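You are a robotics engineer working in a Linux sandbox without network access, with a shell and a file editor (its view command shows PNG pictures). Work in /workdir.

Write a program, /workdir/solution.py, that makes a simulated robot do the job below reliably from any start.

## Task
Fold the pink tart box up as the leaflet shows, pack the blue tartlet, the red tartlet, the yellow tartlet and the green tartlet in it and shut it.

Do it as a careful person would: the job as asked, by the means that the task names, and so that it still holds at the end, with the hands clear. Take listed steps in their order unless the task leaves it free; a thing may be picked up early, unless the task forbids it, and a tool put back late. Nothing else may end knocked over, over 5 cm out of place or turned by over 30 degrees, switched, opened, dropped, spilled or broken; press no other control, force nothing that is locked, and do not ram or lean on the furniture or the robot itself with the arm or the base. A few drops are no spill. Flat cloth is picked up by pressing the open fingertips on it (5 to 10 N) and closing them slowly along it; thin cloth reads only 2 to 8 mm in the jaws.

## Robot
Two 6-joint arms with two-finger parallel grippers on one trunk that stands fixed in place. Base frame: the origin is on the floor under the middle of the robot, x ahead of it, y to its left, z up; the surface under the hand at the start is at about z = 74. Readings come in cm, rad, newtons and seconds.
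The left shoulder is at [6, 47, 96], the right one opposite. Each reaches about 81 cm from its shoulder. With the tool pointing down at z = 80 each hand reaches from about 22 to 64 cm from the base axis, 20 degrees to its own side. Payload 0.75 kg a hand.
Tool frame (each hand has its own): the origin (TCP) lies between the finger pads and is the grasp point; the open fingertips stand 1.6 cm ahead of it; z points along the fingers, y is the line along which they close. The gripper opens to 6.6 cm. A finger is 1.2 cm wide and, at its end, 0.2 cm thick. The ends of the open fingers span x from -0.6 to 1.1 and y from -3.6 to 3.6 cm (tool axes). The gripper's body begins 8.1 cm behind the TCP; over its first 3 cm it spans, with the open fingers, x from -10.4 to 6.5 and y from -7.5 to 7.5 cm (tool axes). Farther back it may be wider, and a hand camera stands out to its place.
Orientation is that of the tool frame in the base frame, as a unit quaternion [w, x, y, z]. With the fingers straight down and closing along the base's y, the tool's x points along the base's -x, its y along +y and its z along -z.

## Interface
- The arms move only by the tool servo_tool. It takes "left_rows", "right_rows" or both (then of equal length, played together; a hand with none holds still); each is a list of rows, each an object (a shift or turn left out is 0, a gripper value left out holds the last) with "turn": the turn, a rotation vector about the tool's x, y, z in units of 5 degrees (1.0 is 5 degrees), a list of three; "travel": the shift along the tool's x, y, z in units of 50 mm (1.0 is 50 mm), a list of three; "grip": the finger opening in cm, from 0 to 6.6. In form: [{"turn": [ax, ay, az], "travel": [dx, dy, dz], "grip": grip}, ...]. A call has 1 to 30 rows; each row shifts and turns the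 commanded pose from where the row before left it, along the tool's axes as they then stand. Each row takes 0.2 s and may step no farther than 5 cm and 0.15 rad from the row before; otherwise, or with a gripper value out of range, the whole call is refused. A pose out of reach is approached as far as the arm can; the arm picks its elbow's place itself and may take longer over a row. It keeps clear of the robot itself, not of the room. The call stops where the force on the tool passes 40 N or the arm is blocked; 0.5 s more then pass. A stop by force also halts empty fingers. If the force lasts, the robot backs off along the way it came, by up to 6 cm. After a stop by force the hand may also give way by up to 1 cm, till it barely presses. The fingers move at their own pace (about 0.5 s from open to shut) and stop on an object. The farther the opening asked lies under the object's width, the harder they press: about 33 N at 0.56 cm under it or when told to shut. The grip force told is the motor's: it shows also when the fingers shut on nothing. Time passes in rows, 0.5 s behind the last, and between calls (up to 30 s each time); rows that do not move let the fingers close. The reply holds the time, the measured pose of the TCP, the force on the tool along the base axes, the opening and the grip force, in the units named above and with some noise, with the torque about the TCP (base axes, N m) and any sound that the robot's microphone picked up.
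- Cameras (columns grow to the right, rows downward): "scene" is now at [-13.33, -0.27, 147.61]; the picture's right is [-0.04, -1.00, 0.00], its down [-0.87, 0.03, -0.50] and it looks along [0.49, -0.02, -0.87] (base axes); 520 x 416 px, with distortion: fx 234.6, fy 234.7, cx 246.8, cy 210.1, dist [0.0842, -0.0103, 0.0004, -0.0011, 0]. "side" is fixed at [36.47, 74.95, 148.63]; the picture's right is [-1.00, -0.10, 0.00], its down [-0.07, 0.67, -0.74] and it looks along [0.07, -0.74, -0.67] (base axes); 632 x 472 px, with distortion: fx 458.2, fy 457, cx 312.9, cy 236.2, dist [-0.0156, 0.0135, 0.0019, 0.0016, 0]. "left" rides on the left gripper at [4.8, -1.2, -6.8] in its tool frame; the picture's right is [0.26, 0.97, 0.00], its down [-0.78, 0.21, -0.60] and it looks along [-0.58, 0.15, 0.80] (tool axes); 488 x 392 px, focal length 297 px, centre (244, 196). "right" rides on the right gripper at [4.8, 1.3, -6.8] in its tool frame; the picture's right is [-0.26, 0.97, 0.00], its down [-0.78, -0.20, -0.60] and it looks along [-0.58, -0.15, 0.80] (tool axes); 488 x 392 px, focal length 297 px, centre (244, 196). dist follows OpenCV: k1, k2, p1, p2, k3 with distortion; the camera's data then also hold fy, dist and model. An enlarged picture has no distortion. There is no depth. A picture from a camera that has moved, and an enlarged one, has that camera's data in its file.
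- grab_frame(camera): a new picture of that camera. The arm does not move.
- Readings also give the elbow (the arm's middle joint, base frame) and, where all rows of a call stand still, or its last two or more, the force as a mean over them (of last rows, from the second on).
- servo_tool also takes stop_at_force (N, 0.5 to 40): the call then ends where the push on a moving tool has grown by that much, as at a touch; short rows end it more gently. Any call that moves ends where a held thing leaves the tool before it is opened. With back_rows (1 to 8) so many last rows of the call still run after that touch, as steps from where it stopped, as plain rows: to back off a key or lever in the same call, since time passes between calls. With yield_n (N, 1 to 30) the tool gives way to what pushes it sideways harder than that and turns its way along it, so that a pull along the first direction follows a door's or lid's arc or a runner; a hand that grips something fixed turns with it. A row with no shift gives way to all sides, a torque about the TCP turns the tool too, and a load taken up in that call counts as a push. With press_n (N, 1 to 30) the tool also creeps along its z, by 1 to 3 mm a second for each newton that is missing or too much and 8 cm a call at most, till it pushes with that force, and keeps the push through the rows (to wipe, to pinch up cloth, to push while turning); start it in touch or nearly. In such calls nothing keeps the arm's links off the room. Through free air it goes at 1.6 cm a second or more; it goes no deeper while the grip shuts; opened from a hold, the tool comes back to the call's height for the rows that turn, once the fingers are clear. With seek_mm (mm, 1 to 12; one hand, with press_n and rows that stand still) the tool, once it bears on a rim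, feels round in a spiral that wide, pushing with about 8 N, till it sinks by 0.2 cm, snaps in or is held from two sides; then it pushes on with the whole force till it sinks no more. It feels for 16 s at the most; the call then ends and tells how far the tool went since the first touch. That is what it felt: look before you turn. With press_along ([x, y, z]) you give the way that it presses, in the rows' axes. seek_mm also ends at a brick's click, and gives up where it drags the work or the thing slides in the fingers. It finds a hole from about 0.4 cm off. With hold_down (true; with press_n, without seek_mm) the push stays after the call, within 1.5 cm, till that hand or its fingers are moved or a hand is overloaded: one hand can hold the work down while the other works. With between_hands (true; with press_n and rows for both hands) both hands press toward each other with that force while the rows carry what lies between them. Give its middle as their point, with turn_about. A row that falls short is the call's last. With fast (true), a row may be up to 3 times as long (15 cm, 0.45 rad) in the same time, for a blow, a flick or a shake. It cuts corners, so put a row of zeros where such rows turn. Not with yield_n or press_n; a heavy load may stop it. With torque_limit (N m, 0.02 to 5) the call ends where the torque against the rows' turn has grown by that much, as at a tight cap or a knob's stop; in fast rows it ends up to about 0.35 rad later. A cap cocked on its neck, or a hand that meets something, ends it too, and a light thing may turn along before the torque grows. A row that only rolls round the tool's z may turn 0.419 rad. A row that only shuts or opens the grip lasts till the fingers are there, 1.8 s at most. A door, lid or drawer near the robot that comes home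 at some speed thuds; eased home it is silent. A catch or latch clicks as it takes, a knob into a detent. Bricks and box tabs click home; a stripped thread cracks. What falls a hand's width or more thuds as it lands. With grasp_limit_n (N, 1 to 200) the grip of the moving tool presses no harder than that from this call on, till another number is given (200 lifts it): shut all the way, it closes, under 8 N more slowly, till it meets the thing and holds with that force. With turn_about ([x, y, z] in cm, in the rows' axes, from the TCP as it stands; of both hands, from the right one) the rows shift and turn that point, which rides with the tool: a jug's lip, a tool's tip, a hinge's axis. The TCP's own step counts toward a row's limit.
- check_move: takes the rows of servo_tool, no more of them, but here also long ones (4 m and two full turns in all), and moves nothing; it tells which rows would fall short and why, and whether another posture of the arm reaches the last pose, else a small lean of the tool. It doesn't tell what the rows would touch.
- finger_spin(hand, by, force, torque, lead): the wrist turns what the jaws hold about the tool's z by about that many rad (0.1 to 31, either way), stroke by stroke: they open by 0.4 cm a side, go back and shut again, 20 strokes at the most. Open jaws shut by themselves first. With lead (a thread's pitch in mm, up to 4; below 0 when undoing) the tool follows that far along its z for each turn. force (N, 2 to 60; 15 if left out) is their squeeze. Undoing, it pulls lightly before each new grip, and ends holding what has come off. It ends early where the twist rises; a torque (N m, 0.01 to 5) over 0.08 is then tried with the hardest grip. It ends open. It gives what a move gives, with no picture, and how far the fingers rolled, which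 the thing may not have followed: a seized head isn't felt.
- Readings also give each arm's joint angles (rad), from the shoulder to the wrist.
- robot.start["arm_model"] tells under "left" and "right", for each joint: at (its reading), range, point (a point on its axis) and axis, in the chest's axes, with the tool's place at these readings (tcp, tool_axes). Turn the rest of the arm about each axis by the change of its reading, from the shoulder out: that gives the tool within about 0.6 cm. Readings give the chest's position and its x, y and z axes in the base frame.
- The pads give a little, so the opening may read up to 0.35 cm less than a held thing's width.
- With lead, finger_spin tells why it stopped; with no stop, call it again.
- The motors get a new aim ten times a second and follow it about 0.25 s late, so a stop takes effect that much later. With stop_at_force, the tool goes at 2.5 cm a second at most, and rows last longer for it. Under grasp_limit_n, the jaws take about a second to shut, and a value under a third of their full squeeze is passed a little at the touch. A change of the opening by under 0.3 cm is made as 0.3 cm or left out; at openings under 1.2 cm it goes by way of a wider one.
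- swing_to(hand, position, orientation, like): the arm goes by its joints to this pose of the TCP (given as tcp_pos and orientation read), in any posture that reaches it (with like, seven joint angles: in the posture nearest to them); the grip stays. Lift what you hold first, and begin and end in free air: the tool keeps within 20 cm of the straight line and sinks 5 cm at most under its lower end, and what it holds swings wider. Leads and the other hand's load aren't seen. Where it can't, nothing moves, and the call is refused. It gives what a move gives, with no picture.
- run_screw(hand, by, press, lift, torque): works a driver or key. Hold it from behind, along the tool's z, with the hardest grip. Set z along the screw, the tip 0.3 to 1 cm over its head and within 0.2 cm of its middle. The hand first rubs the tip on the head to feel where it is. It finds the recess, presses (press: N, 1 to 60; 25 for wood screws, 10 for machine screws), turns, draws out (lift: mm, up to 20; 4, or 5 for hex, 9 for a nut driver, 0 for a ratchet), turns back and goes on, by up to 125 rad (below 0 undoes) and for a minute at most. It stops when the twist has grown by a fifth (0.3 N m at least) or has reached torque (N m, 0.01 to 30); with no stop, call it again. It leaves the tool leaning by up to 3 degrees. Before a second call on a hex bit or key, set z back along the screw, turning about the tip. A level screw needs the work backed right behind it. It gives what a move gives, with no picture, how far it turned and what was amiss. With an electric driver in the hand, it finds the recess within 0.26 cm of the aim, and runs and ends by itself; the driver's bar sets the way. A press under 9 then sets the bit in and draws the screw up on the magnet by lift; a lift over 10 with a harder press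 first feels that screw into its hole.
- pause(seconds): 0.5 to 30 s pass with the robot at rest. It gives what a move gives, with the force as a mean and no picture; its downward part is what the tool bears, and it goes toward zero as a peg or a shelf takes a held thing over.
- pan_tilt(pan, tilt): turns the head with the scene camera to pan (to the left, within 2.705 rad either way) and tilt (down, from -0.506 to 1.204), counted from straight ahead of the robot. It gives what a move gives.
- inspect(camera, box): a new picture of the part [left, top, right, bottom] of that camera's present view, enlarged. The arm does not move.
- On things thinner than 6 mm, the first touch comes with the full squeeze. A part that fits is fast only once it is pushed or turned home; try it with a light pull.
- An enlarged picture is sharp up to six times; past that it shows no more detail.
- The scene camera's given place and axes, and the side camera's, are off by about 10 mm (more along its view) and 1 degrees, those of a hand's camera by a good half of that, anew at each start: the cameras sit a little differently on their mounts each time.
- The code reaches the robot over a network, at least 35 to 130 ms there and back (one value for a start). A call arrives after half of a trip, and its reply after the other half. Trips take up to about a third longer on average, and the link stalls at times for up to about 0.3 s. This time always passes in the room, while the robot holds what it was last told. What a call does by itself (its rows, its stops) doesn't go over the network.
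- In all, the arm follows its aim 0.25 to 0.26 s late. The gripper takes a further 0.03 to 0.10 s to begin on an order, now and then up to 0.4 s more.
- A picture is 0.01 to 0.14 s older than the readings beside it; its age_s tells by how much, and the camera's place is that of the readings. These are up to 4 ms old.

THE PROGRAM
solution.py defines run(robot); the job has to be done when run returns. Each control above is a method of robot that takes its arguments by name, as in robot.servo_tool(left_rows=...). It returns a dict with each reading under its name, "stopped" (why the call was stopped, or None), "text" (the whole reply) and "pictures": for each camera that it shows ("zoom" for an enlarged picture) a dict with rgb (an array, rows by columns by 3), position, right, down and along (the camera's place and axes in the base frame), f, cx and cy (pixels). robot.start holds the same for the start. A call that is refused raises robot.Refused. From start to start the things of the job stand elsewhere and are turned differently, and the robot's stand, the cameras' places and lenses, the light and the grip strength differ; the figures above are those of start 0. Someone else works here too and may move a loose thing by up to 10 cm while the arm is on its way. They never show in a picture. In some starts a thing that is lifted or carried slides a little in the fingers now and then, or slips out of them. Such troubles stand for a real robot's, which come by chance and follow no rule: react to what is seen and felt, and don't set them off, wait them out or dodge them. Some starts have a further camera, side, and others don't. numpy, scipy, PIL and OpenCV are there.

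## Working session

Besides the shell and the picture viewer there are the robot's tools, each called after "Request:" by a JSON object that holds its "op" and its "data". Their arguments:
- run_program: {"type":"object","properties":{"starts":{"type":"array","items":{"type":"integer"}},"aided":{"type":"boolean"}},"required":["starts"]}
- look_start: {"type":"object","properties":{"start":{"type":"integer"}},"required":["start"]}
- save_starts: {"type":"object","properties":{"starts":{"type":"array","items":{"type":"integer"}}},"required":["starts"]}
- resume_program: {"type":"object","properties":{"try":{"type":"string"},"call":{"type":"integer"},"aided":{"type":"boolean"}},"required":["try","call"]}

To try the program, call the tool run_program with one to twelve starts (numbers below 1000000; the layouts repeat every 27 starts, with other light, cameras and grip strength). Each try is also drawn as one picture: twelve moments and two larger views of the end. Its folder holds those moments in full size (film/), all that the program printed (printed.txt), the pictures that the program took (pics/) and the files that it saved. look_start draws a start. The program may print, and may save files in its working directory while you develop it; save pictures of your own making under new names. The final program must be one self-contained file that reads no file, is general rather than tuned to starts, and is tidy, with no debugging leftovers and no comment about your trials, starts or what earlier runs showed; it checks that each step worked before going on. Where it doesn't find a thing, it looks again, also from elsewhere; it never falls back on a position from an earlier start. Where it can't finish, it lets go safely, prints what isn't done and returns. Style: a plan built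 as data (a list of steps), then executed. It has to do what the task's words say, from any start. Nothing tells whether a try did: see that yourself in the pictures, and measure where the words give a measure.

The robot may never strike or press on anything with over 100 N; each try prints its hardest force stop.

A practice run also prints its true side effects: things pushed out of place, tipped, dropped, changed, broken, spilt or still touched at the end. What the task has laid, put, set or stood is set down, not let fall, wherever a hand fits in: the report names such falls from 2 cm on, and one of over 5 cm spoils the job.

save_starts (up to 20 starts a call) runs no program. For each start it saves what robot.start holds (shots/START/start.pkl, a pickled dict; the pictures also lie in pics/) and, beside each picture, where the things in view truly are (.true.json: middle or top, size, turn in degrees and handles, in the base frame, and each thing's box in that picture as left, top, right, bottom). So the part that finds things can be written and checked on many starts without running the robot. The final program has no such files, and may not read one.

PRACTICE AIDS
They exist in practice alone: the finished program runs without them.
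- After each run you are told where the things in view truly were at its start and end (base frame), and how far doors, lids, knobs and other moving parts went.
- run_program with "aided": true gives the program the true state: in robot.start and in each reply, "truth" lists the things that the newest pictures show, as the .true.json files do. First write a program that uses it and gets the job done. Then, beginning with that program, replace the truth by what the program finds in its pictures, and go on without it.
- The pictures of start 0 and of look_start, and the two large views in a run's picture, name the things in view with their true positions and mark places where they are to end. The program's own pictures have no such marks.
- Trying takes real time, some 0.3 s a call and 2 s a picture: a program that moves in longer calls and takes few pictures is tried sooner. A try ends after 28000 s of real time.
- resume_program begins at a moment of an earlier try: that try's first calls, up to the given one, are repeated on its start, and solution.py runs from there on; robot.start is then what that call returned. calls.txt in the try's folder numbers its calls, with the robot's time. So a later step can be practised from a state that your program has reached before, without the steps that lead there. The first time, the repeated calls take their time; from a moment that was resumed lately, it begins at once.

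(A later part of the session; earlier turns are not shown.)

Request:
{"op": "run_program", "data": {"starts": [378,379,380,381,382,383,384,385,394,398,401,404], "aided": true}}

```text
start 378: the program ran to its end; ended at 849 s after 414 calls; force stops 0; side effects: tartbox is still touched; tartbox flap is still touched; picture: runs/068_start378/film.png
truly, at the start (base frame, cm): pink tart box middle [41.4, -17.4, 74.1], turned -6.0 degrees; blue tartlet middle [41.5, 23.2, 75.4], turned -20.0 degrees; pink tart box inside top [41.4, -17.2, 74.3], turned -6.0 degrees; red tartlet middle [43.9, 36.4, 75.4], turned 59.0 degrees; yellow tartlet middle [28.6, -50.3, 75.4], turned -179.0 degrees; green tartlet middle [59.4, -36.7, 75.4], turned -41.0 degrees; pink tart box inner wall middle [39.7, -34.7, 74.1], turned to -0.0 degrees (shut 90.0, open 0.0); pink tart box wall top middle [40.0, -31.5, 74.1], turned to -0.0 degrees (shut 90.0, open 0.0); pink tart box front wall middle [40.3, -28.4, 74.1], turned to -0.0 degrees (shut 90.0, open 0.0); pink tart box right front ear middle [51.3, -29.2, 74.1], turned to -0.0 degrees (shut 90.0, open 0.0); pink tart box left lid wing middle [33.7, 5.4, 74.1], turned to 0.0 degrees (shut 90.0, open 0.0); pink tart box lid middle [43.5, 4.0, 74.1], turned to 0.0 degrees (shut 90.0, open 0.0); pink tart box left front ear middle [29.4, -27.0, 74.1], turned to -0.0 degrees (shut 90.0, open 0.0); pink tart box left back ear middle [31.5, -5.6, 74.1], turned to 0.0 degrees (shut 90.0, open 0.0); pink tart box lid flap middle [44.5, 14.0, 74.1], turned to 0.0 degrees (shut 90.0, open 0.0); pink tart box back wall middle [42.5, -6.4, 74.1], turned to -0.0 degrees (shut 90.0, open 0.0)
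truly, at the end (base frame, cm): pink tart box middle [40.5, -1.3, 74.1], turned 0.0 degrees; blue tartlet middle [35.4, 41.3, 75.4], turned 2.0 degrees; pink tart box inside top [40.5, -1.2, 74.3], turned 0.0 degrees; red tartlet middle [47.1, 43.7, 75.4], turned 70.0 degrees; yellow tartlet middle [28.6, -50.3, 75.4], turned -179.0 degrees; green tartlet middle [59.4, -36.7, 75.4], turned -41.0 degrees; pink tart box lid flap middle [40.5, -0.7, 95.4], turned to -39.9 degrees (shut 90.0, open 0.0); pink tart box inner wall middle [40.5, -8.8, 77.1], turned to 98.4 degrees (shut 90.0, open 0.0); pink tart box front wall middle [40.5, -9.5, 77.0], turned to 89.6 degrees (shut 90.0, open 0.0); pink tart box wall top middle [40.5, -9.2, 79.9], turned to 80.8 degrees (shut 90.0, open 0.0); pink tart box left side middle [32.3, -1.3, 77.0], turned to 88.9 degrees (shut 90.0, open 0.0); pink tart box right side middle [48.7, -1.4, 77.0], turned to 89.2 degrees (shut 90.0, open 0.0); pink tart box left front ear middle [35.2, -9.2, 77.1], turned to 89.6 degrees (shut 90.0, open 0.0); pink tart box right front ear middle [45.7, -9.2, 77.0], turned to 89.6 degrees (shut 90.0, open 0.0); pink tart box back wall middle [40.6, 6.8, 77.0], turned to 90.5 degrees (shut 90.0, open 0.0); pink tart box right back ear middle [45.8, 6.3, 77.0], turned to 92.9 degrees (shut 90.0, open 0.0)
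truly, parts that move: pink tart box inner wall turns from 90 (shut) to 0 (open) degrees: -0 at the start, -0 to 131.9 on the way, 98.4 at the end; pink tart box wall top turns from 90 (shut) to 0 (open) degrees: -0 at the start, -2.6 to 82.1 on the way, 80.8 at the end; pink tart box front wall turns from 90 (shut) to 0 (open) degrees: -0 at the start, -0.2 to 90.5 on the way, 89.6 at the end; pink tart box right front ear turns from 90 (shut) to 0 (open) degrees: -0 at the start, -72.9 to 154.7 on the way, 89.6 at the end; pink tart box left lid wing turns from 90 (shut) to 0 (open) degrees: 0 at the start, 0 to 165.8 on the way, 97.1 at the end; pink tart box lid turns from 90 (shut) to 0 (open) degrees: 0 at the start, -0.4 to 0.2 on the way, -0 at the end; pink tart box left front ear turns from 90 (shut) to 0 (open) degrees: -0 at the start, -55 to 155.9 on the way, 89.6 at the end; pink tart box left back ear turns from 90 (shut) to 0 (open) degrees: 0 at the start, -54.9 to 155.8 on the way, 92.3 at the end

start 379: the program ran to its end; ended at 1023 s after 497 calls; force stops 0; side effects: tartbox is still touched; tartbox flap is still touched; picture: runs/068_start379/film.png
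truly, at the start (base frame, cm): pink tart box middle [40.1, -1.3, 74.1], turned -14.0 degrees; blue tartlet middle [33.7, 50.8, 75.4], turned -109.0 degrees; pink tart box inside top [40.1, -1.1, 74.3], turned -14.0 degrees; red tartlet middle [49.9, 40.7, 75.4], turned -149.0 degrees; yellow tartlet middle [58.0, -27.2, 75.4], turned -144.0 degrees; green tartlet middle [35.5, -32.6, 75.4], turned -6.0 degrees; pink tart box left lid wing middle [35.7, 22.3, 74.1], turned to 0.0 degrees (shut 90.0, open 0.0); pink tart box lid middle [45.3, 19.6, 74.1], turned to 0.0 degrees (shut 90.0, open 0.0); pink tart box left back ear middle [32.0, 11.8, 74.1], turned to 0.0 degrees (shut 90.0, open 0.0); pink tart box back wall middle [42.7, 9.4, 74.1], turned to -0.0 degrees (shut 90.0, open 0.0); pink tart box lid flap middle [47.7, 29.3, 74.1], turned to 0.0 degrees (shut 90.0, open 0.0); pink tart box front wall middle [37.4, -12.0, 74.1], turned to -0.0 degrees (shut 90.0, open 0.0); pink tart box wall top middle [36.7, -15.1, 74.1], turned to -0.0 degrees (shut 90.0, open 0.0); pink tart box right lid wing middle [54.9, 17.6, 74.1], turned to 0.0 degrees (shut 90.0, open 0.0); pink tart box inner wall middle [35.9, -18.1, 74.1], turned to -0.0 degrees (shut 90.0, open 0.0); pink tart box left front ear middle [26.8, -9.1, 74.1], turned to -0.0 degrees (shut 90.0, open 0.0)
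truly, at the end (base frame, cm): pink tart box middle [39.6, -1.4, 74.1], turned 1.0 degrees; blue tartlet middle [33.7, 50.8, 75.4], turned -109.0 degrees; pink tart box inside top [39.6, -1.3, 74.3], turned 1.0 degrees; red tartlet middle [49.9, 40.7, 75.4], turned -149.0 degrees; yellow tartlet middle [58.0, -27.2, 75.4], turned -144.0 degrees; green tartlet middle [35.5, -32.6, 75.4], turned -6.0 degrees; pink tart box lid flap middle [39.6, -0.9, 95.1], turned to -41.2 degrees (shut 90.0, open 0.0); pink tart box inner wall middle [39.8, -8.9, 77.2], turned to 101.0 degrees (shut 90.0, open 0.0); pink tart box front wall middle [39.8, -9.6, 77.0], turned to 89.6 degrees (shut 90.0, open 0.0); pink tart box left side middle [31.4, -1.6, 77.0], turned to 88.9 degrees (shut 90.0, open 0.0); pink tart box wall top middle [39.8, -9.3, 79.9], turned to 78.1 degrees (shut 90.0, open 0.0); pink tart box right side middle [47.8, -1.2, 77.0], turned to 89.0 degrees (shut 90.0, open 0.0); pink tart box left front ear middle [34.6, -9.4, 77.1], turned to 89.6 degrees (shut 90.0, open 0.0); pink tart box back wall middle [39.4, 6.9, 77.0], turned to 86.9 degrees (shut 90.0, open 0.0); pink tart box right front ear middle [45.1, -9.1, 77.1], turned to 89.6 degrees (shut 90.0, open 0.0); pink tart box left back ear middle [34.2, 6.2, 77.0], turned to 91.4 degrees (shut 90.0, open 0.0)
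truly, parts that move: pink tart box left lid wing turns from 90 (shut) to 0 (open) degrees: 0 at the start, 0 to 170.4 on the way, 99.1 at the end; pink tart box lid turns from 90 (shut) to 0 (open) degrees: 0 at the start, -0.4 to 0.2 on the way, -0.1 at the end; pink tart box left back ear turns from 90 (shut) to 0 (open) degrees: 0 at the start, -63.8 to 154.9 on the way, 91.4 at the end; pink tart box back wall turns from 90 (shut) to 0 (open) degrees: -0 at the start, -0.2 to 86.9 on the way, 86.9 at the end; pink tart box lid flap turns from 90 (shut) to 0 (open) degrees: 0 at the start, -41.5 to 73.8 on the way, -41.2 at the end; pink tart box front wall turns from 90 (shut) to 0 (open) degrees: -0 at the start, -0.2 to 90.5 on the way, 89.6 at the end; pink tart box wall top turns from 90 (shut) to 0 (open) degrees: -0 at the start, -0.1 to 79.5 on the way, 78.1 at the end; pink tart box right lid wing turns from 90 (shut) to 0 (open) degrees: 0 at the start, 0 to 169.4 on the way, 100.3 at the end

start 380: the program ran to its end; ended at 959 s after 480 calls; force stops 2, the hardest at 46 N; side effects: tartbox is still touched; tartbox flap is still touched; picture: runs/068_start380/film.png
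truly, at the start (base frame, cm): pink tart box middle [45.0, 8.9, 74.1], turned -35.0 degrees; blue tartlet middle [37.8, 38.3, 75.4], turned 127.0 degrees; pink tart box inside top [45.1, 9.1, 74.3], turned -35.0 degrees; red tartlet middle [56.2, 46.1, 75.4], turned -152.0 degrees; yellow tartlet middle [32.4, -28.7, 75.4], turned -178.0 degrees; green tartlet middle [47.2, -22.0, 75.4], turned -22.0 degrees; pink tart box left back ear middle [42.2, 24.0, 74.1], turned to 0.0 degrees (shut 90.0, open 0.0); pink tart box left lid wing middle [49.4, 32.5, 74.1], turned to 0.0 degrees (shut 90.0, open 0.0); pink tart box left side middle [36.0, 15.2, 74.1], turned to -0.0 degrees (shut 90.0, open 0.0); pink tart box back wall middle [51.3, 18.0, 74.1], turned to -0.0 degrees (shut 90.0, open 0.0); pink tart box inner wall middle [35.1, -5.3, 74.1], turned to -0.0 degrees (shut 90.0, open 0.0); pink tart box wall top middle [36.9, -2.7, 74.1], turned to -0.0 degrees (shut 90.0, open 0.0); pink tart box lid middle [57.4, 26.6, 74.1], turned to 0.0 degrees (shut 90.0, open 0.0); pink tart box front wall middle [38.7, -0.1, 74.1], turned to -0.0 degrees (shut 90.0, open 0.0); pink tart box right front ear middle [47.9, -6.2, 74.1], turned to -0.0 degrees (shut 90.0, open 0.0); pink tart box left front ear middle [29.9, 6.4, 74.1], turned to -0.0 degrees (shut 90.0, open 0.0)
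truly, at the end (base frame, cm): pink tart box middle [39.7, -2.8, 74.1], turned -3.0 degrees; blue tartlet middle [37.8, 38.3, 75.4], turned 127.0 degrees; pink tart box inside top [39.7, -2.7, 74.3], turned -3.0 degrees; red tartlet middle [56.2, 46.1, 75.4], turned -152.0 degrees; yellow tartlet middle [34.4, -35.5, 75.4], turned 171.0 degrees; green tartlet middle [48.3, -31.7, 75.4], turned -33.0 degrees; pink tart box lid flap middle [39.7, -3.4, 94.9], turned to -30.8 degrees (shut 90.0, open 0.0); pink tart box inner wall middle [39.3, -10.3, 77.0], turned to 88.8 degrees (shut 90.0, open 0.0); pink tart box front wall middle [39.2, -11.0, 77.0], turned to 89.5 degrees (shut 90.0, open 0.0); pink tart box right side middle [47.9, -3.3, 77.0], turned to 89.6 degrees (shut 90.0, open 0.0); pink tart box wall top middle [39.2, -10.7, 79.8], turned to 90.5 degrees (shut 90.0, open 0.0); pink tart box left side middle [31.5, -2.3, 77.0], turned to 89.3 degrees (shut 90.0, open 0.0); pink tart box right front ear middle [44.5, -11.0, 77.0], turned to 89.6 degrees (shut 90.0, open 0.0); pink tart box back wall middle [40.2, 5.3, 77.0], turned to 90.5 degrees (shut 90.0, open 0.0); pink tart box left front ear middle [34.0, -10.4, 77.0], turned to 89.6 degrees (shut 90.0, open 0.0); pink tart box right back ear middle [45.4, 4.5, 77.0], turned to 92.3 degrees (shut 90.0, open 0.0)
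truly, parts that move: pink tart box left back ear turns from 90 (shut) to 0 (open) degrees: 0 at the start, -27.9 to 154.3 on the way, 91.1 at the end; pink tart box left lid wing turns from 90 (shut) to 0 (open) degrees: 0 at the start, 0 to 162.9 on the way, 95.6 at the end; pink tart box left side turns from 90 (shut) to 0 (open) degrees: -0 at the start, -0 to 146.9 on the way, 89.3 at the end; pink tart box back wall turns from 90 (shut) to 0 (open) degrees: -0 at the start, -0.2 to 90.5 on the way, 90.5 at the end; pink tart box inner wall turns from 90 (shut) to 0 (open) degrees: -0 at the start, -0 to 129.5 on the way, 88.8 at the end; pink tart box wall top turns from 90 (shut) to 0 (open) degrees: -0 at the start, -2.6 to 91.8 on the way, 90.5 at the end; pink tart box lid turns from 90 (shut) to 0 (open) degrees: 0 at the start, -0.3 to 0.2 on the way, -0.1 at the end; pink tart box front wall turns from 90 (shut) to 0 (open) degrees: -0 at the start, -0.2 to 90.5 on the way, 89.5 at the end

start 381: the program ran to its end; ended at 830 s after 405 calls; force stops 1, the hardest at 47 N; side effects: tartbox is still touched; tartbox flap is still touched; picture: runs/068_start381/film.png
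truly, at the start (base frame, cm): pink tart box middle [45.4, -3.6, 74.1], turned 6.0 degrees; blue tartlet middle [52.4, 38.6, 75.4], turned -179.0 degrees; pink tart box inside top [45.4, -3.4, 74.3], turned 6.0 degrees; red tartlet middle [63.2, 35.9, 75.4], turned 110.0 degrees; yellow tartlet middle [67.1, -30.8, 75.4], turned -153.0 degrees; green tartlet middle [35.6, -34.9, 75.4], turned 57.0 degrees; pink tart box left front ear middle [35.7, -15.5, 74.1], turned to -0.0 degrees (shut 90.0, open 0.0); pink tart box left lid wing middle [33.3, 17.1, 74.1], turned to 0.0 degrees (shut 90.0, open 0.0); pink tart box left side middle [34.5, -4.8, 74.1], turned to -0.0 degrees (shut 90.0, open 0.0); pink tart box left back ear middle [33.4, 5.9, 74.1], turned to 0.0 degrees (shut 90.0, open 0.0); pink tart box lid middle [43.1, 17.8, 74.1], turned to 0.0 degrees (shut 90.0, open 0.0); pink tart box front wall middle [46.6, -14.5, 74.1], turned to -0.0 degrees (shut 90.0, open 0.0); pink tart box wall top middle [47.0, -17.7, 74.1], turned to -0.0 degrees (shut 90.0, open 0.0); pink tart box inner wall middle [47.3, -20.8, 74.1], turned to -0.0 degrees (shut 90.0, open 0.0); pink tart box back wall middle [44.3, 7.4, 74.1], turned to -0.0 degrees (shut 90.0, open 0.0); pink tart box lid flap middle [42.1, 27.8, 74.1], turned to 0.0 degrees (shut 90.0, open 0.0)
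truly, at the end (base frame, cm): pink tart box middle [39.6, -1.9, 74.1], turned 2.0 degrees; blue tartlet middle [52.4, 38.6, 75.4], turned -179.0 degrees; pink tart box inside top [39.6, -1.7, 74.3], turned 2.0 degrees; red tartlet middle [63.2, 35.9, 75.4], turned 110.0 degrees; yellow tartlet middle [67.1, -30.8, 75.4], turned -153.0 degrees; green tartlet middle [35.6, -34.9, 75.4], turned 57.0 degrees; pink tart box lid flap middle [39.7, -2.4, 95.0], turned to -30.2 degrees (shut 90.0, open 0.0); pink tart box inner wall middle [40.0, -9.4, 77.2], turned to 101.5 degrees (shut 90.0, open 0.0); pink tart box front wall middle [40.0, -10.1, 77.0], turned to 89.6 degrees (shut 90.0, open 0.0); pink tart box right side middle [47.8, -1.6, 77.0], turned to 90.3 degrees (shut 90.0, open 0.0); pink tart box wall top middle [40.0, -9.7, 79.9], turned to 77.7 degrees (shut 90.0, open 0.0); pink tart box left side middle [31.5, -2.2, 77.0], turned to 90.3 degrees (shut 90.0, open 0.0); pink tart box right front ear middle [45.2, -9.5, 77.0], turned to 89.6 degrees (shut 90.0, open 0.0); pink tart box back wall middle [39.3, 6.2, 77.0], turned to 90.5 degrees (shut 90.0, open 0.0); pink tart box left front ear middle [34.8, -9.9, 77.0], turned to 89.6 degrees (shut 90.0, open 0.0); pink tart box right back ear middle [44.5, 6.0, 77.0], turned to 92.7 degrees (shut 90.0, open 0.0)
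truly, parts that move: pink tart box left front ear turns from 90 (shut) to 0 (open) degrees: -0 at the start, -62.6 to 154.1 on the way, 89.6 at the end; pink tart box left lid wing turns from 90 (shut) to 0 (open) degrees: 0 at the start, 0 to 166.8 on the way, 98.5 at the end; pink tart box left side turns from 90 (shut) to 0 (open) degrees: -0 at the start, -0 to 156.2 on the way, 90.3 at the end; pink tart box left back ear turns from 90 (shut) to 0 (open) degrees: 0 at the start, -62.5 to 156.4 on the way, 92.5 at the end; pink tart box lid turns from 90 (shut) to 0 (open) degrees: 0 at the start, -0.4 to 0.2 on the way, -0.1 at the end; pink tart box front wall turns from 90 (shut) to 0 (open) degrees: -0 at the start, -0.1 to 90.6 on the way, 89.6 at the end; pink tart box wall top turns from 90 (shut) to 0 (open) degrees: -0 at the start, -0.6 to 79.5 on the way, 77.7 at the end; pink tart box inner wall turns from 90 (shut) to 0 (open) degrees: -0 at the start, -0 to 136.9 on the way, 101.5 at the end

start 382: the program ran to its end; ended at 799 s after 394 calls; force stops 0; side effects: tartbox is still touched; tartbox flap is still touched; picture: runs/068_start382/film.png
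truly, at the start (base frame, cm): pink tart box middle [39.1, -6.8, 74.1], turned 12.0 degrees; blue tartlet middle [36.4, 34.4, 75.4], turned 40.0 degrees; pink tart box inside top [39.1, -6.7, 74.3], turned 12.0 degrees; red tartlet middle [64.5, 27.6, 75.4], turned 126.0 degrees; yellow tartlet middle [31.5, -34.9, 75.4], turned 177.0 degrees; green tartlet middle [60.1, -18.1, 75.4], turned -158.0 degrees; pink tart box lid middle [34.5, 14.2, 74.1], turned to 0.0 degrees (shut 90.0, open 0.0); pink tart box left lid wing middle [24.8, 12.4, 74.1], turned to 0.0 degrees (shut 90.0, open 0.0); pink tart box lid flap middle [32.4, 24.0, 74.1], turned to 0.0 degrees (shut 90.0, open 0.0); pink tart box right lid wing middle [44.1, 16.7, 74.1], turned to 0.0 degrees (shut 90.0, open 0.0); pink tart box back wall middle [36.8, 3.9, 74.1], turned to -0.0 degrees (shut 90.0, open 0.0); pink tart box left back ear middle [26.1, 1.3, 74.1], turned to 0.0 degrees (shut 90.0, open 0.0); pink tart box left side middle [28.4, -9.2, 74.1], turned to -0.0 degrees (shut 90.0, open 0.0); pink tart box right back ear middle [47.6, 6.0, 74.1], turned to 0.0 degrees (shut 90.0, open 0.0); pink tart box left front ear middle [30.7, -19.7, 74.1], turned to -0.0 degrees (shut 90.0, open 0.0); pink tart box front wall middle [41.5, -17.6, 74.1], turned to -0.0 degrees (shut 90.0, open 0.0)
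truly, at the end (base frame, cm): pink tart box middle [39.5, -3.3, 74.2], turned 0.0 degrees; blue tartlet middle [34.7, 40.7, 75.4], turned 51.0 degrees; pink tart box inside top [39.5, -3.2, 74.3], turned 0.0 degrees; red tartlet middle [64.5, 27.6, 75.4], turned 126.0 degrees; yellow tartlet middle [31.5, -34.9, 75.4], turned 177.0 degrees; green tartlet middle [60.1, -18.1, 75.4], turned -158.0 degrees; pink tart box lid flap middle [39.6, -2.8, 95.4], turned to -37.0 degrees (shut 90.0, open 0.0); pink tart box inner wall middle [39.5, -10.8, 77.2], turned to 100.4 degrees (shut 90.0, open 0.0); pink tart box front wall middle [39.5, -11.5, 77.0], turned to 89.6 degrees (shut 90.0, open 0.0); pink tart box right side middle [47.7, -3.4, 77.0], turned to 89.6 degrees (shut 90.0, open 0.0); pink tart box wall top middle [39.5, -11.2, 79.9], turned to 78.7 degrees (shut 90.0, open 0.0); pink tart box left side middle [31.4, -3.3, 77.0], turned to 89.5 degrees (shut 90.0, open 0.0); pink tart box back wall middle [39.6, 4.8, 77.0], turned to 90.5 degrees (shut 90.0, open 0.0); pink tart box right front ear middle [44.7, -11.2, 77.0], turned to 89.6 degrees (shut 90.0, open 0.0); pink tart box left front ear middle [34.2, -11.1, 77.1], turned to 89.6 degrees (shut 90.0, open 0.0); pink tart box right back ear middle [44.8, 4.4, 77.0], turned to 91.5 degrees (shut 90.0, open 0.0)
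truly, parts that move: pink tart box lid turns from 90 (shut) to 0 (open) degrees: 0 at the start, -0.4 to 0.2 on the way, -0.1 at the end; pink tart box left lid wing turns from 90 (shut) to 0 (open) degrees: 0 at the start, 0 to 163.3 on the way, 96.7 at the end; pink tart box lid flap turns from 90 (shut) to 0 (open) degrees: 0 at the start, -37 to 52.5 on the way, -37 at the end; pink tart box right lid wing turns from 90 (shut) to 0 (open) degrees: 0 at the start, 0 to 168.1 on the way, 99.9 at the end; pink tart box back wall turns from 90 (shut) to 0 (open) degrees: -0 at the start, -0.2 to 90.5 on the way, 90.5 at the end; pink tart box left back ear turns from 90 (shut) to 0 (open) degrees: 0 at the start, -62.3 to 155.1 on the way, 91.6 at the end; pink tart box left side turns from 90 (shut) to 0 (open) degrees: -0 at the start, -0 to 156.1 on the way, 89.5 at the end; pink tart box right back ear turns from 90 (shut) to 0 (open) degrees: 0 at the start, -68.1 to 154.8 on the way, 91.5 at the end

start 383: the program ran to its end; ended at 800 s after 402 calls; force stops 0; side effects: tartbox is still touched; tartbox flap is still touched; picture: runs/068_start383/film.png
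truly, at the start (base frame, cm): pink tart box middle [46.9, 3.8, 74.1], turned 170.0 degrees; blue tartlet middle [35.7, 35.1, 75.4], turned 0.0 degrees; pink tart box inside top [46.9, 3.6, 74.3], turned 170.0 degrees; red tartlet middle [44.4, 37.8, 75.4], turned 57.0 degrees; yellow tartlet middle [40.8, -37.3, 75.4], turned -173.0 degrees; green tartlet middle [68.9, -30.0, 75.4], turned -154.0 degrees; pink tart box right lid wing middle [33.4, -16.0, 74.1], turned to 0.0 degrees (shut 90.0, open 0.0); pink tart box right back ear middle [34.2, -4.9, 74.1], turned to 0.0 degrees (shut 90.0, open 0.0); pink tart box lid middle [43.2, -17.4, 74.1], turned to 0.0 degrees (shut 90.0, open 0.0); pink tart box back wall middle [45.0, -7.0, 74.1], turned to -0.0 degrees (shut 90.0, open 0.0); pink tart box right front ear middle [38.0, 16.3, 74.1], turned to -0.0 degrees (shut 90.0, open 0.0); pink tart box right side middle [36.1, 5.7, 74.1], turned to -0.0 degrees (shut 90.0, open 0.0); pink tart box lid flap middle [41.4, -27.3, 74.1], turned to 0.0 degrees (shut 90.0, open 0.0); pink tart box front wall middle [48.9, 14.7, 74.1], turned to -0.0 degrees (shut 90.0, open 0.0); pink tart box wall top middle [49.4, 17.8, 74.1], turned to -0.0 degrees (shut 90.0, open 0.0); pink tart box left lid wing middle [52.9, -19.4, 74.1], turned to 0.0 degrees (shut 90.0, open 0.0)
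truly, at the end (base frame, cm): pink tart box middle [39.4, 1.9, 74.1], turned -179.0 degrees; blue tartlet middle [35.7, 35.1, 75.4], turned 0.0 degrees; pink tart box inside top [39.4, 1.7, 74.3], turned -179.0 degrees; red tartlet middle [44.4, 37.8, 75.4], turned 57.0 degrees; yellow tartlet middle [36.0, -41.1, 75.4], turned -178.0 degrees; green tartlet middle [68.9, -30.0, 75.4], turned -154.0 degrees; pink tart box lid flap middle [39.5, 1.4, 95.2], turned to -39.3 degrees (shut 90.0, open 0.0); pink tart box inner wall middle [39.3, 9.4, 77.0], turned to 87.3 degrees (shut 90.0, open 0.0); pink tart box front wall middle [39.3, 10.1, 77.0], turned to 89.5 degrees (shut 90.0, open 0.0); pink tart box right side middle [31.3, 1.8, 77.0], turned to 90.1 degrees (shut 90.0, open 0.0); pink tart box wall top middle [39.3, 9.7, 79.8], turned to 92.0 degrees (shut 90.0, open 0.0); pink tart box left side middle [47.6, 2.0, 77.0], turned to 90.1 degrees (shut 90.0, open 0.0); pink tart box right front ear middle [34.1, 9.7, 77.0], turned to 89.6 degrees (shut 90.0, open 0.0); pink tart box left front ear middle [44.5, 9.8, 77.0], turned to 89.6 degrees (shut 90.0, open 0.0); pink tart box back wall middle [39.6, -6.3, 77.0], turned to 88.3 degrees (shut 90.0, open 0.0); pink tart box right back ear middle [34.4, -6.0, 77.0], turned to 90.4 degrees (shut 90.0, open 0.0)
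truly, parts that move: pink tart box right lid wing turns from 90 (shut) to 0 (open) degrees: 0 at the start, 0 to 165.3 on the way, 96.4 at the end; pink tart box right back ear turns from 90 (shut) to 0 (open) degrees: 0 at the start, -64.4 to 153.5 on the way, 90.4 at the end; pink tart box lid turns from 90 (shut) to 0 (open) degrees: 0 at the start, -0.3 to 0.2 on the way, -0.1 at the end; pink tart box back wall turns from 90 (shut) to 0 (open) degrees: -0 at the start, -0.6 to 88.3 on the way, 88.3 at the end; pink tart box right front ear turns from 90 (shut) to 0 (open) degrees: -0 at the start, -64.5 to 155.4 on the way, 89.6 at the end; pink tart box right side turns from 90 (shut) to 0 (open) degrees: -0 at the start, -0 to 156.7 on the way, 90.1 at the end; pink tart box lid flap turns from 90 (shut) to 0 (open) degrees: 0 at the start, -45.1 to 58.7 on the way, -39.3 at the end; pink tart box front wall turns from 90 (shut) to 0 (open) degrees: -0 at the start, -0.2 to 90.6 on the way, 89.5 at the end

start 384: the program ran to its end; ended at 836 s after 422 calls; force stops 0; side effects: tartbox is still touched; tartbox flap is still touched; picture: runs/068_start384/film.png
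truly, at the start (base frame, cm): pink tart box middle [41.7, 8.2, 74.1], turned 31.0 degrees; blue tartlet middle [44.3, 40.7, 75.4], turned 88.0 degrees; pink tart box inside top [41.6, 8.3, 74.3], turned 31.0 degrees; red tartlet middle [46.6, 50.9, 75.4], turned 143.0 degrees; yellow tartlet middle [49.5, -25.4, 75.4], turned -178.0 degrees; green tartlet middle [57.3, -12.8, 75.4], turned 0.0 degrees; pink tart box left front ear middle [37.8, -6.7, 74.1], turned to -0.0 degrees (shut 90.0, open 0.0); pink tart box left side middle [32.2, 2.6, 74.1], turned to -0.0 degrees (shut 90.0, open 0.0); pink tart box front wall middle [47.4, -1.3, 74.1], turned to -0.0 degrees (shut 90.0, open 0.0); pink tart box right lid wing middle [39.0, 32.1, 74.1], turned to 0.0 degrees (shut 90.0, open 0.0); pink tart box wall top middle [49.0, -4.0, 74.1], turned to -0.0 degrees (shut 90.0, open 0.0); pink tart box inner wall middle [50.6, -6.7, 74.1], turned to -0.0 degrees (shut 90.0, open 0.0); pink tart box lid middle [30.7, 26.7, 74.1], turned to -0.0 degrees (shut 90.0, open 0.0); pink tart box right back ear middle [45.7, 23.1, 74.1], turned to 0.0 degrees (shut 90.0, open 0.0); pink tart box left back ear middle [26.8, 11.8, 74.1], turned to 0.0 degrees (shut 90.0, open 0.0); pink tart box lid flap middle [25.6, 35.3, 74.1], turned to 0.0 degrees (shut 90.0, open 0.0)
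truly, at the end (base frame, cm): pink tart box middle [39.9, -2.1, 74.1], turned 6.0 degrees; blue tartlet middle [44.3, 40.7, 75.4], turned 88.0 degrees; pink tart box inside top [39.9, -1.9, 74.3], turned 6.0 degrees; red tartlet middle [46.6, 50.9, 75.4], turned 143.0 degrees; yellow tartlet middle [49.3, -32.7, 75.4], turned 174.0 degrees; green tartlet middle [39.3, -32.7, 75.4], turned 29.0 degrees; pink tart box lid flap middle [39.9, -1.4, 95.4], turned to -37.5 degrees (shut 90.0, open 0.0); pink tart box inner wall middle [40.7, -9.5, 77.0], turned to 89.0 degrees (shut 90.0, open 0.0); pink tart box front wall middle [40.7, -10.2, 77.0], turned to 89.5 degrees (shut 90.0, open 0.0); pink tart box wall top middle [40.7, -9.9, 79.8], turned to 90.3 degrees (shut 90.0, open 0.0); pink tart box left side middle [31.8, -2.9, 77.0], turned to 90.2 degrees (shut 90.0, open 0.0); pink tart box right side middle [48.0, -1.2, 77.0], turned to 90.3 degrees (shut 90.0, open 0.0); pink tart box left front ear middle [35.5, -10.4, 77.0], turned to 89.6 degrees (shut 90.0, open 0.0); pink tart box right front ear middle [45.9, -9.3, 77.0], turned to 89.6 degrees (shut 90.0, open 0.0); pink tart box back wall middle [39.1, 6.0, 77.0], turned to 90.5 degrees (shut 90.0, open 0.0); pink tart box left back ear middle [34.0, 5.1, 77.0], turned to 92.1 degrees (shut 90.0, open 0.0)
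truly, parts that move: pink tart box left front ear turns from 90 (shut) to 0 (open) degrees: -0 at the start, -49.9 to 154.6 on the way, 89.6 at the end; pink tart box left side turns from 90 (shut) to 0 (open) degrees: -0 at the start, -0 to 152.3 on the way, 90.2 at the end; pink tart box front wall turns from 90 (shut) to 0 (open) degrees: -0 at the start, -0.2 to 90.5 on the way, 89.5 at the end; pink tart box right lid wing turns from 90 (shut) to 0 (open) degrees: 0 at the start, 0 to 161.9 on the way, 96.3 at the end; pink tart box wall top turns from 90 (shut) to 0 (open) degrees: -0 at the start, -1.7 to 91 on the way, 90.3 at the end; pink tart box inner wall turns from 90 (shut) to 0 (open) degrees: -0 at the start, -0 to 137.2 on the way, 89 at the end; pink tart box lid turns from 90 (shut) to 0 (open) degrees: -0 at the start, -0.3 to 4.4 on the way, 4.2 at the end; pink tart box right back ear turns from 90 (shut) to 0 (open) degrees: 0 at the start, -68.3 to 155.8 on the way, 92.1 at the end

start 385: the program ran to its end; ended at 992 s after 485 calls; force stops 0; side effects: tartbox is still touched; tartbox flap is still touched; picture: runs/068_start385/film.png
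truly, at the start (base frame, cm): pink tart box middle [32.3, -4.8, 74.1], turned 168.0 degrees; blue tartlet middle [28.4, 22.9, 75.4], turned -155.0 degrees; pink tart box inside top [32.2, -5.0, 74.3], turned 168.0 degrees; red tartlet middle [56.6, 16.4, 75.4], turned 98.0 degrees; yellow tartlet middle [52.8, -35.3, 75.4], turned -115.0 degrees; green tartlet middle [28.9, -51.6, 75.4], turned -130.0 degrees; pink tart box wall top middle [35.2, 9.1, 74.1], turned to -0.0 degrees (shut 90.0, open 0.0); pink tart box front wall middle [34.5, 6.0, 74.1], turned to -0.0 degrees (shut 90.0, open 0.0); pink tart box inner wall middle [35.8, 12.2, 74.1], turned to -0.0 degrees (shut 90.0, open 0.0); pink tart box left lid wing middle [37.5, -28.2, 74.1], turned to 0.0 degrees (shut 90.0, open 0.0); pink tart box right front ear middle [23.7, 8.0, 74.1], turned to -0.0 degrees (shut 90.0, open 0.0); pink tart box left front ear middle [45.2, 3.5, 74.1], turned to -0.0 degrees (shut 90.0, open 0.0); pink tart box lid flap middle [25.8, -35.7, 74.1], turned to 0.0 degrees (shut 90.0, open 0.0); pink tart box lid middle [27.9, -25.9, 74.1], turned to 0.0 degrees (shut 90.0, open 0.0); pink tart box right side middle [21.5, -2.5, 74.1], turned to -0.0 degrees (shut 90.0, open 0.0); pink tart box left back ear middle [40.8, -17.6, 74.1], turned to 0.0 degrees (shut 90.0, open 0.0)
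truly, at the end (base frame, cm): pink tart box middle [39.5, 1.5, 74.1], turned 178.0 degrees; blue tartlet middle [35.2, 32.9, 75.4], turned -134.0 degrees; pink tart box inside top [39.5, 1.3, 74.3], turned 178.0 degrees; red tartlet middle [48.5, 31.4, 75.4], turned 109.0 degrees; yellow tartlet middle [52.8, -35.3, 75.4], turned -115.0 degrees; green tartlet middle [28.9, -51.6, 75.4], turned -130.0 degrees; pink tart box lid flap middle [39.5, 0.9, 95.4], turned to -37.6 degrees (shut 90.0, open 0.0); pink tart box inner wall middle [39.8, 9.0, 77.0], turned to 87.3 degrees (shut 90.0, open 0.0); pink tart box front wall middle [39.9, 9.7, 77.0], turned to 89.5 degrees (shut 90.0, open 0.0); pink tart box right side middle [31.4, 1.8, 77.0], turned to 90.1 degrees (shut 90.0, open 0.0); pink tart box wall top middle [39.8, 9.3, 79.8], turned to 91.9 degrees (shut 90.0, open 0.0); pink tart box left side middle [47.6, 1.2, 77.0], turned to 90.6 degrees (shut 90.0, open 0.0); pink tart box right front ear middle [34.6, 9.6, 77.0], turned to 89.6 degrees (shut 90.0, open 0.0); pink tart box back wall middle [39.2, -6.6, 77.0], turned to 90.4 degrees (shut 90.0, open 0.0); pink tart box left front ear middle [45.0, 9.1, 77.0], turned to 89.6 degrees (shut 90.0, open 0.0); pink tart box right back ear middle [34.0, -6.1, 77.0], turned to 90.0 degrees (shut 90.0, open 0.0)
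truly, parts that move: pink tart box wall top turns from 90 (shut) to 0 (open) degrees: -0 at the start, -2.1 to 94 on the way, 91.9 at the end; pink tart box front wall turns from 90 (shut) to 0 (open) degrees: -0 at the start, -0.2 to 90.5 on the way, 89.5 at the end; pink tart box inner wall turns from 90 (shut) to 0 (open) degrees: -0 at the start, -0 to 134.9 on the way, 87.3 at the end; pink tart box left lid wing turns from 90 (shut) to 0 (open) degrees: 0 at the start, 0 to 171.9 on the way, 101.6 at the end; pink tart box right front ear turns from 90 (shut) to 0 (open) degrees: -0 at the start, -56.3 to 155.4 on the way, 89.6 at the end; pink tart box left front ear turns from 90 (shut) to 0 (open) degrees: -0 at the start, -71 to 153.1 on the way, 89.6 at the end; pink tart box lid flap turns from 90 (shut) to 0 (open) degrees: 0 at the start, -37.6 to 46.4 on the way, -37.6 at the end; pink tart box lid turns from 90 (shut) to 0 (open) degrees: 0 at the start, -0.4 to 5.2 on the way, 5.2 at the end

start 394: the program ran to its end; ended at 859 s after 424 calls; force stops 0; side effects: tartbox is still touched; tartbox flap is still touched; picture: runs/068_start394/film.png
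truly, at the start (base frame, cm): pink tart box middle [35.0, -8.8, 74.1], turned -34.0 degrees; blue tartlet middle [31.5, 23.4, 75.4], turned -21.0 degrees; pink tart box inside top [35.1, -8.6, 74.3], turned -34.0 degrees; red tartlet middle [48.0, 38.8, 75.4], turned -50.0 degrees; yellow tartlet middle [34.0, -40.5, 75.4], turned -60.0 degrees; green tartlet middle [44.6, -42.2, 75.4], turned 45.0 degrees; pink tart box left back ear middle [31.9, 6.3, 74.1], turned to 0.0 degrees (shut 90.0, open 0.0); pink tart box left lid wing middle [39.1, 14.9, 74.1], turned to 0.0 degrees (shut 90.0, open 0.0); pink tart box back wall middle [41.2, 0.4, 74.1], turned to -0.0 degrees (shut 90.0, open 0.0); pink tart box lid middle [47.1, 9.1, 74.1], turned to 0.0 degrees (shut 90.0, open 0.0); pink tart box left side middle [25.9, -2.6, 74.1], turned to -0.0 degrees (shut 90.0, open 0.0); pink tart box right front ear middle [38.1, -23.9, 74.1], turned to -0.0 degrees (shut 90.0, open 0.0); pink tart box lid flap middle [52.7, 17.4, 74.1], turned to 0.0 degrees (shut 90.0, open 0.0); pink tart box right side middle [44.2, -15.0, 74.1], turned to -0.0 degrees (shut 90.0, open 0.0); pink tart box right lid wing middle [55.5, 3.8, 74.1], turned to 0.0 degrees (shut 90.0, open 0.0); pink tart box right back ear middle [50.2, -6.0, 74.1], turned to 0.0 degrees (shut 90.0, open 0.0)
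truly, at the end (base frame, cm): pink tart box middle [39.6, -3.0, 74.1], turned -1.0 degrees; blue tartlet middle [35.1, 40.8, 75.4], turned 10.0 degrees; pink tart box inside top [39.6, -2.8, 74.3], turned -1.0 degrees; red tartlet middle [48.0, 38.8, 75.4], turned -50.0 degrees; yellow tartlet middle [34.0, -40.5, 75.4], turned -60.0 degrees; green tartlet middle [44.6, -42.2, 75.4], turned 45.0 degrees; pink tart box lid flap middle [39.6, -3.2, 94.7], turned to -43.6 degrees (shut 90.0, open 0.0); pink tart box inner wall middle [39.5, -10.5, 77.1], turned to 94.3 degrees (shut 90.0, open 0.0); pink tart box front wall middle [39.5, -11.2, 77.0], turned to 89.5 degrees (shut 90.0, open 0.0); pink tart box wall top middle [39.5, -10.9, 79.9], turned to 84.9 degrees (shut 90.0, open 0.0); pink tart box left side middle [31.5, -2.9, 77.0], turned to 90.1 degrees (shut 90.0, open 0.0); pink tart box right side middle [47.7, -3.2, 77.0], turned to 90.5 degrees (shut 90.0, open 0.0); pink tart box right front ear middle [44.6, -10.9, 77.0], turned to 89.6 degrees (shut 90.0, open 0.0); pink tart box left front ear middle [34.3, -10.8, 77.0], turned to 89.6 degrees (shut 90.0, open 0.0); pink tart box back wall middle [39.8, 5.2, 77.0], turned to 88.5 degrees (shut 90.0, open 0.0); pink tart box right back ear middle [44.9, 4.6, 77.0], turned to 92.4 degrees (shut 90.0, open 0.0)
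truly, parts that move: pink tart box left back ear turns from 90 (shut) to 0 (open) degrees: 0 at the start, -57 to 153.8 on the way, 90.9 at the end; pink tart box left lid wing turns from 90 (shut) to 0 (open) degrees: 0 at the start, 0 to 163.6 on the way, 95.8 at the end; pink tart box back wall turns from 90 (shut) to 0 (open) degrees: -0 at the start, -0.2 to 88.5 on the way, 88.5 at the end; pink tart box lid turns from 90 (shut) to 0 (open) degrees: 0 at the start, -0.4 to 0.2 on the way, -0.1 at the end; pink tart box left side turns from 90 (shut) to 0 (open) degrees: -0 at the start, -0 to 154.4 on the way, 90.1 at the end; pink tart box right front ear turns from 90 (shut) to 0 (open) degrees: -0 at the start, -70.2 to 155.4 on the way, 89.6 at the end; pink tart box lid flap turns from 90 (shut) to 0 (open) degrees: 0 at the start, -43.6 to 52.2 on the way, -43.6 at the end; pink tart box right side turns from 90 (shut) to 0 (open) degrees: -0 at the start, -0 to 158.5 on the way, 90.5 at the end

start 398: the program ran to its end; ended at 1173 s after 585 calls; force stops 0; side effects: tartbox is still touched; tartbox flap is still touched; picture: runs/068_start398/film.png
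truly, at the start (base frame, cm): pink tart box middle [27.7, 0.2, 74.1], turned -12.0 degrees; blue tartlet middle [43.9, 37.4, 75.4], turned -78.0 degrees; pink tart box inside top [27.7, 0.4, 74.3], turned -12.0 degrees; red tartlet middle [37.8, 45.2, 75.4], turned 79.0 degrees; yellow tartlet middle [34.5, -32.4, 75.4], turned 144.0 degrees; green tartlet middle [51.7, -22.7, 75.4], turned -15.0 degrees; pink tart box right front ear middle [36.3, -12.6, 74.1], turned to -0.0 degrees (shut 90.0, open 0.0); pink tart box front wall middle [25.4, -10.6, 74.1], turned to -0.0 degrees (shut 90.0, open 0.0); pink tart box wall top middle [24.8, -13.7, 74.1], turned to -0.0 degrees (shut 90.0, open 0.0); pink tart box inner wall middle [24.1, -16.8, 74.1], turned to -0.0 degrees (shut 90.0, open 0.0); pink tart box right side middle [38.5, -2.0, 74.1], turned to -0.0 degrees (shut 90.0, open 0.0); pink tart box lid middle [32.1, 21.3, 74.1], turned to 0.0 degrees (shut 90.0, open 0.0); pink tart box right lid wing middle [41.9, 19.6, 74.1], turned to 0.0 degrees (shut 90.0, open 0.0); pink tart box lid flap middle [34.2, 31.1, 74.1], turned to 0.0 degrees (shut 90.0, open 0.0); pink tart box left front ear middle [14.7, -8.0, 74.1], turned to -0.0 degrees (shut 90.0, open 0.0); pink tart box left lid wing middle [22.5, 23.7, 74.1], turned to 0.0 degrees (shut 90.0, open 0.0)
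truly, at the end (base frame, cm): pink tart box middle [38.0, -2.6, 74.1], turned 2.0 degrees; blue tartlet middle [48.8, 42.9, 75.4], turned -69.0 degrees; pink tart box inside top [38.0, -2.4, 74.3], turned 2.0 degrees; red tartlet middle [37.8, 45.2, 75.4], turned 79.0 degrees; yellow tartlet middle [34.7, -39.1, 75.4], turned 132.0 degrees; green tartlet middle [48.8, -33.4, 75.4], turned -26.0 degrees; pink tart box lid flap middle [38.0, -2.3, 95.2], turned to -39.9 degrees (shut 90.0, open 0.0); pink tart box inner wall middle [38.2, -10.1, 77.2], turned to 100.4 degrees (shut 90.0, open 0.0); pink tart box front wall middle [38.3, -10.8, 77.0], turned to 89.6 degrees (shut 90.0, open 0.0); pink tart box wall top middle [38.3, -10.4, 79.9], turned to 78.7 degrees (shut 90.0, open 0.0); pink tart box left side middle [29.8, -2.9, 77.0], turned to 88.7 degrees (shut 90.0, open 0.0); pink tart box right side middle [46.2, -2.3, 77.0], turned to 88.8 degrees (shut 90.0, open 0.0); pink tart box left front ear middle [33.0, -10.6, 77.1], turned to 89.6 degrees (shut 90.0, open 0.0); pink tart box right front ear middle [43.5, -10.3, 77.1], turned to 89.6 degrees (shut 90.0, open 0.0); pink tart box back wall middle [37.8, 5.5, 77.0], turned to 90.5 degrees (shut 90.0, open 0.0); pink tart box right back ear middle [43.0, 5.3, 77.1], turned to 92.1 degrees (shut 90.0, open 0.0)
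truly, parts that move: pink tart box right front ear turns from 90 (shut) to 0 (open) degrees: -0 at the start, -66.4 to 157.4 on the way, 89.6 at the end; pink tart box front wall turns from 90 (shut) to 0 (open) degrees: -0 at the start, -0.2 to 90.5 on the way, 89.6 at the end; pink tart box wall top turns from 90 (shut) to 0 (open) degrees: -0 at the start, -2.7 to 80.1 on the way, 78.7 at the end; pink tart box inner wall turns from 90 (shut) to 0 (open) degrees: -0 at the start, -0 to 124.7 on the way, 100.4 at the end; pink tart box right side turns from 90 (shut) to 0 (open) degrees: -0 at the start, -0 to 158.7 on the way, 88.8 at the end; pink tart box lid turns from 90 (shut) to 0 (open) degrees: 0 at the start, -0.2 to 3.8 on the way, 3.8 at the end; pink tart box right lid wing turns from 90 (shut) to 0 (open) degrees: 0 at the start, 0 to 165.9 on the way, 98.3 at the end; pink tart box lid flap turns from 90 (shut) to 0 (open) degrees: 0 at the start, -39.9 to 51.9 on the way, -39.9 at the end

start 401: the program ran to its end; ended at 1080 s after 528 calls; force stops 0; side effects: tartbox is still touched; tartbox flap is still touched; picture: runs/068_start401/film.png
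truly, at the start (base frame, cm): pink tart box middle [47.2, -3.0, 74.1], turned 21.0 degrees; blue tartlet middle [56.4, 22.4, 75.4], turned 117.0 degrees; pink tart box inside top [47.1, -2.8, 74.3], turned 21.0 degrees; red tartlet middle [58.9, 39.8, 75.4], turned 66.0 degrees; yellow tartlet middle [40.6, -24.2, 75.4], turned -99.0 degrees; green tartlet middle [30.7, -18.7, 75.4], turned 159.0 degrees; pink tart box left front ear middle [40.7, -16.9, 74.1], turned to -0.0 degrees (shut 90.0, open 0.0); pink tart box left side middle [36.9, -6.9, 74.1], turned to -0.0 degrees (shut 90.0, open 0.0); pink tart box front wall middle [51.1, -13.3, 74.1], turned to -0.0 degrees (shut 90.0, open 0.0); pink tart box wall top middle [52.2, -16.3, 74.1], turned to -0.0 degrees (shut 90.0, open 0.0); pink tart box inner wall middle [53.3, -19.2, 74.1], turned to -0.0 degrees (shut 90.0, open 0.0); pink tart box lid middle [39.6, 17.2, 74.1], turned to 0.0 degrees (shut 90.0, open 0.0); pink tart box left back ear middle [33.1, 3.2, 74.1], turned to 0.0 degrees (shut 90.0, open 0.0); pink tart box lid flap middle [36.0, 26.5, 74.1], turned to 0.0 degrees (shut 90.0, open 0.0); pink tart box left lid wing middle [30.2, 14.0, 74.1], turned to 0.0 degrees (shut 90.0, open 0.0); pink tart box right lid wing middle [48.7, 21.0, 74.1], turned to 0.0 degrees (shut 90.0, open 0.0)
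truly, at the end (base frame, cm): pink tart box middle [39.9, -2.7, 74.1], turned 0.0 degrees; blue tartlet middle [49.9, 38.6, 75.4], turned 133.0 degrees; pink tart box inside top [39.9, -2.5, 74.3], turned 0.0 degrees; red tartlet middle [58.9, 39.8, 75.4], turned 66.0 degrees; yellow tartlet middle [39.3, -32.9, 75.4], turned -110.0 degrees; green tartlet middle [49.1, -31.4, 75.4], turned 130.0 degrees; pink tart box lid flap middle [39.9, -2.5, 94.7], turned to -42.0 degrees (shut 90.0, open 0.0); pink tart box inner wall middle [39.8, -10.1, 77.1], turned to 91.6 degrees (shut 90.0, open 0.0); pink tart box front wall middle [39.8, -10.9, 77.0], turned to 89.5 degrees (shut 90.0, open 0.0); pink tart box right side middle [48.0, -2.7, 77.0], turned to 90.0 degrees (shut 90.0, open 0.0); pink tart box wall top middle [39.8, -10.5, 79.9], turned to 87.7 degrees (shut 90.0, open 0.0); pink tart box right front ear middle [45.0, -10.6, 77.0], turned to 89.6 degrees (shut 90.0, open 0.0); pink tart box left side middle [31.8, -2.6, 77.0], turned to 90.3 degrees (shut 90.0, open 0.0); pink tart box left front ear middle [34.6, -10.5, 77.0], turned to 89.6 degrees (shut 90.0, open 0.0); pink tart box back wall middle [40.0, 5.7, 77.0], turned to 85.6 degrees (shut 90.0, open 0.0); pink tart box right back ear middle [45.2, 5.1, 77.0], turned to 89.4 degrees (shut 90.0, open 0.0)
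truly, parts that move: pink tart box left front ear turns from 90 (shut) to 0 (open) degrees: -0 at the start, -58.5 to 156.7 on the way, 89.6 at the end; pink tart box left side turns from 90 (shut) to 0 (open) degrees: -0 at the start, -0 to 154.9 on the way, 90.3 at the end; pink tart box front wall turns from 90 (shut) to 0 (open) degrees: -0 at the start, -0.1 to 90.6 on the way, 89.5 at the end; pink tart box wall top turns from 90 (shut) to 0 (open) degrees: -0 at the start, -0 to 88.2 on the way, 87.7 at the end; pink tart box inner wall turns from 90 (shut) to 0 (open) degrees: -0 at the start, -0 to 136 on the way, 91.6 at the end; pink tart box lid turns from 90 (shut) to 0 (open) degrees: 0 at the start, -0.3 to 5.1 on the way, 5.1 at the end; pink tart box left back ear turns from 90 (shut) to 0 (open) degrees: 0 at the start, -58.5 to 150.9 on the way, 89.3 at the end; pink tart box lid flap turns from 90 (shut) to 0 (open) degrees: 0 at the start, -42 to 51.6 on the way, -42 at the end

start 404: the program ran to its end; ended at 1004 s after 475 calls; force stops 0; side effects: tartbox is still touched; tartbox flap is still touched; picture: runs/068_start404/film.png
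truly, at the start (base frame, cm): pink tart box middle [39.4, 11.4, 74.1], turned 36.0 degrees; blue tartlet middle [31.2, 47.2, 75.4], turned 12.0 degrees; pink tart box inside top [39.3, 11.6, 74.3], turned 36.0 degrees; red tartlet middle [58.6, 40.0, 75.4], turned -155.0 degrees; yellow tartlet middle [52.4, -21.8, 75.4], turned 158.0 degrees; green tartlet middle [43.4, -23.7, 75.4], turned -108.0 degrees; pink tart box left front ear middle [36.8, -3.7, 74.1], turned to -0.0 degrees (shut 90.0, open 0.0); pink tart box left side middle [30.5, 5.0, 74.1], turned to -0.0 degrees (shut 90.0, open 0.0); pink tart box front wall middle [45.8, 2.5, 74.1], turned to -0.0 degrees (shut 90.0, open 0.0); pink tart box left back ear middle [24.2, 13.7, 74.1], turned to 0.0 degrees (shut 90.0, open 0.0); pink tart box wall top middle [47.7, -0.1, 74.1], turned to -0.0 degrees (shut 90.0, open 0.0); pink tart box inner wall middle [49.6, -2.6, 74.1], turned to -0.0 degrees (shut 90.0, open 0.0); pink tart box back wall middle [32.9, 20.4, 74.1], turned to -0.0 degrees (shut 90.0, open 0.0); pink tart box right back ear middle [42.0, 26.6, 74.1], turned to 0.0 degrees (shut 90.0, open 0.0); pink tart box lid middle [26.7, 28.9, 74.1], turned to -0.0 degrees (shut 90.0, open 0.0); pink tart box right lid wing middle [34.6, 35.0, 74.1], turned to 0.0 degrees (shut 90.0, open 0.0)
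truly, at the end (base frame, cm): pink tart box middle [40.3, -1.9, 74.1], turned 2.0 degrees; blue tartlet middle [31.2, 47.2, 75.4], turned 12.0 degrees; pink tart box inside top [40.3, -1.7, 74.3], turned 2.0 degrees; red tartlet middle [58.6, 40.0, 75.4], turned -155.0 degrees; yellow tartlet middle [48.7, -31.5, 75.4], turned 150.0 degrees; green tartlet middle [38.7, -33.5, 75.4], turned -117.0 degrees; pink tart box lid flap middle [40.3, -1.2, 95.4], turned to -36.2 degrees (shut 90.0, open 0.0); pink tart box inner wall middle [40.5, -9.4, 77.1], turned to 94.1 degrees (shut 90.0, open 0.0); pink tart box front wall middle [40.5, -10.1, 77.0], turned to 89.5 degrees (shut 90.0, open 0.0); pink tart box wall top middle [40.5, -9.7, 79.9], turned to 85.1 degrees (shut 90.0, open 0.0); pink tart box left side middle [32.1, -2.2, 77.0], turned to 90.0 degrees (shut 90.0, open 0.0); pink tart box right side middle [48.4, -1.6, 77.0], turned to 90.0 degrees (shut 90.0, open 0.0); pink tart box left front ear middle [35.3, -9.9, 77.0], turned to 89.6 degrees (shut 90.0, open 0.0); pink tart box right front ear middle [45.7, -9.6, 77.0], turned to 89.6 degrees (shut 90.0, open 0.0); pink tart box back wall middle [40.0, 6.2, 77.0], turned to 90.5 degrees (shut 90.0, open 0.0); pink tart box left back ear middle [34.8, 5.7, 77.0], turned to 91.3 degrees (shut 90.0, open 0.0)
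truly, parts that move: pink tart box left front ear turns from 90 (shut) to 0 (open) degrees: -0 at the start, -69.8 to 155 on the way, 89.6 at the end; pink tart box left side turns from 90 (shut) to 0 (open) degrees: -0 at the start, -0 to 158.4 on the way, 90 at the end; pink tart box front wall turns from 90 (shut) to 0 (open) degrees: -0 at the start, -0.2 to 90.5 on the way, 89.5 at the end; pink tart box left back ear turns from 90 (shut) to 0 (open) degrees: 0 at the start, -69.7 to 154.7 on the way, 91.3 at the end; pink tart box wall top turns from 90 (shut) to 0 (open) degrees: -0 at the start, -1.2 to 85.8 on the way, 85.1 at the end; pink tart box inner wall turns from 90 (shut) to 0 (open) degrees: -0 at the start, -0 to 134.5 on the way, 94.1 at the end; pink tart box back wall turns from 90 (shut) to 0 (open) degrees: -0 at the start, -0.5 to 90.5 on the way, 90.5 at the end; pink tart box right back ear turns from 90 (shut) to 0 (open) degrees: 0 at the start, -74.4 to 155.2 on the way, 91.7 at the end
```

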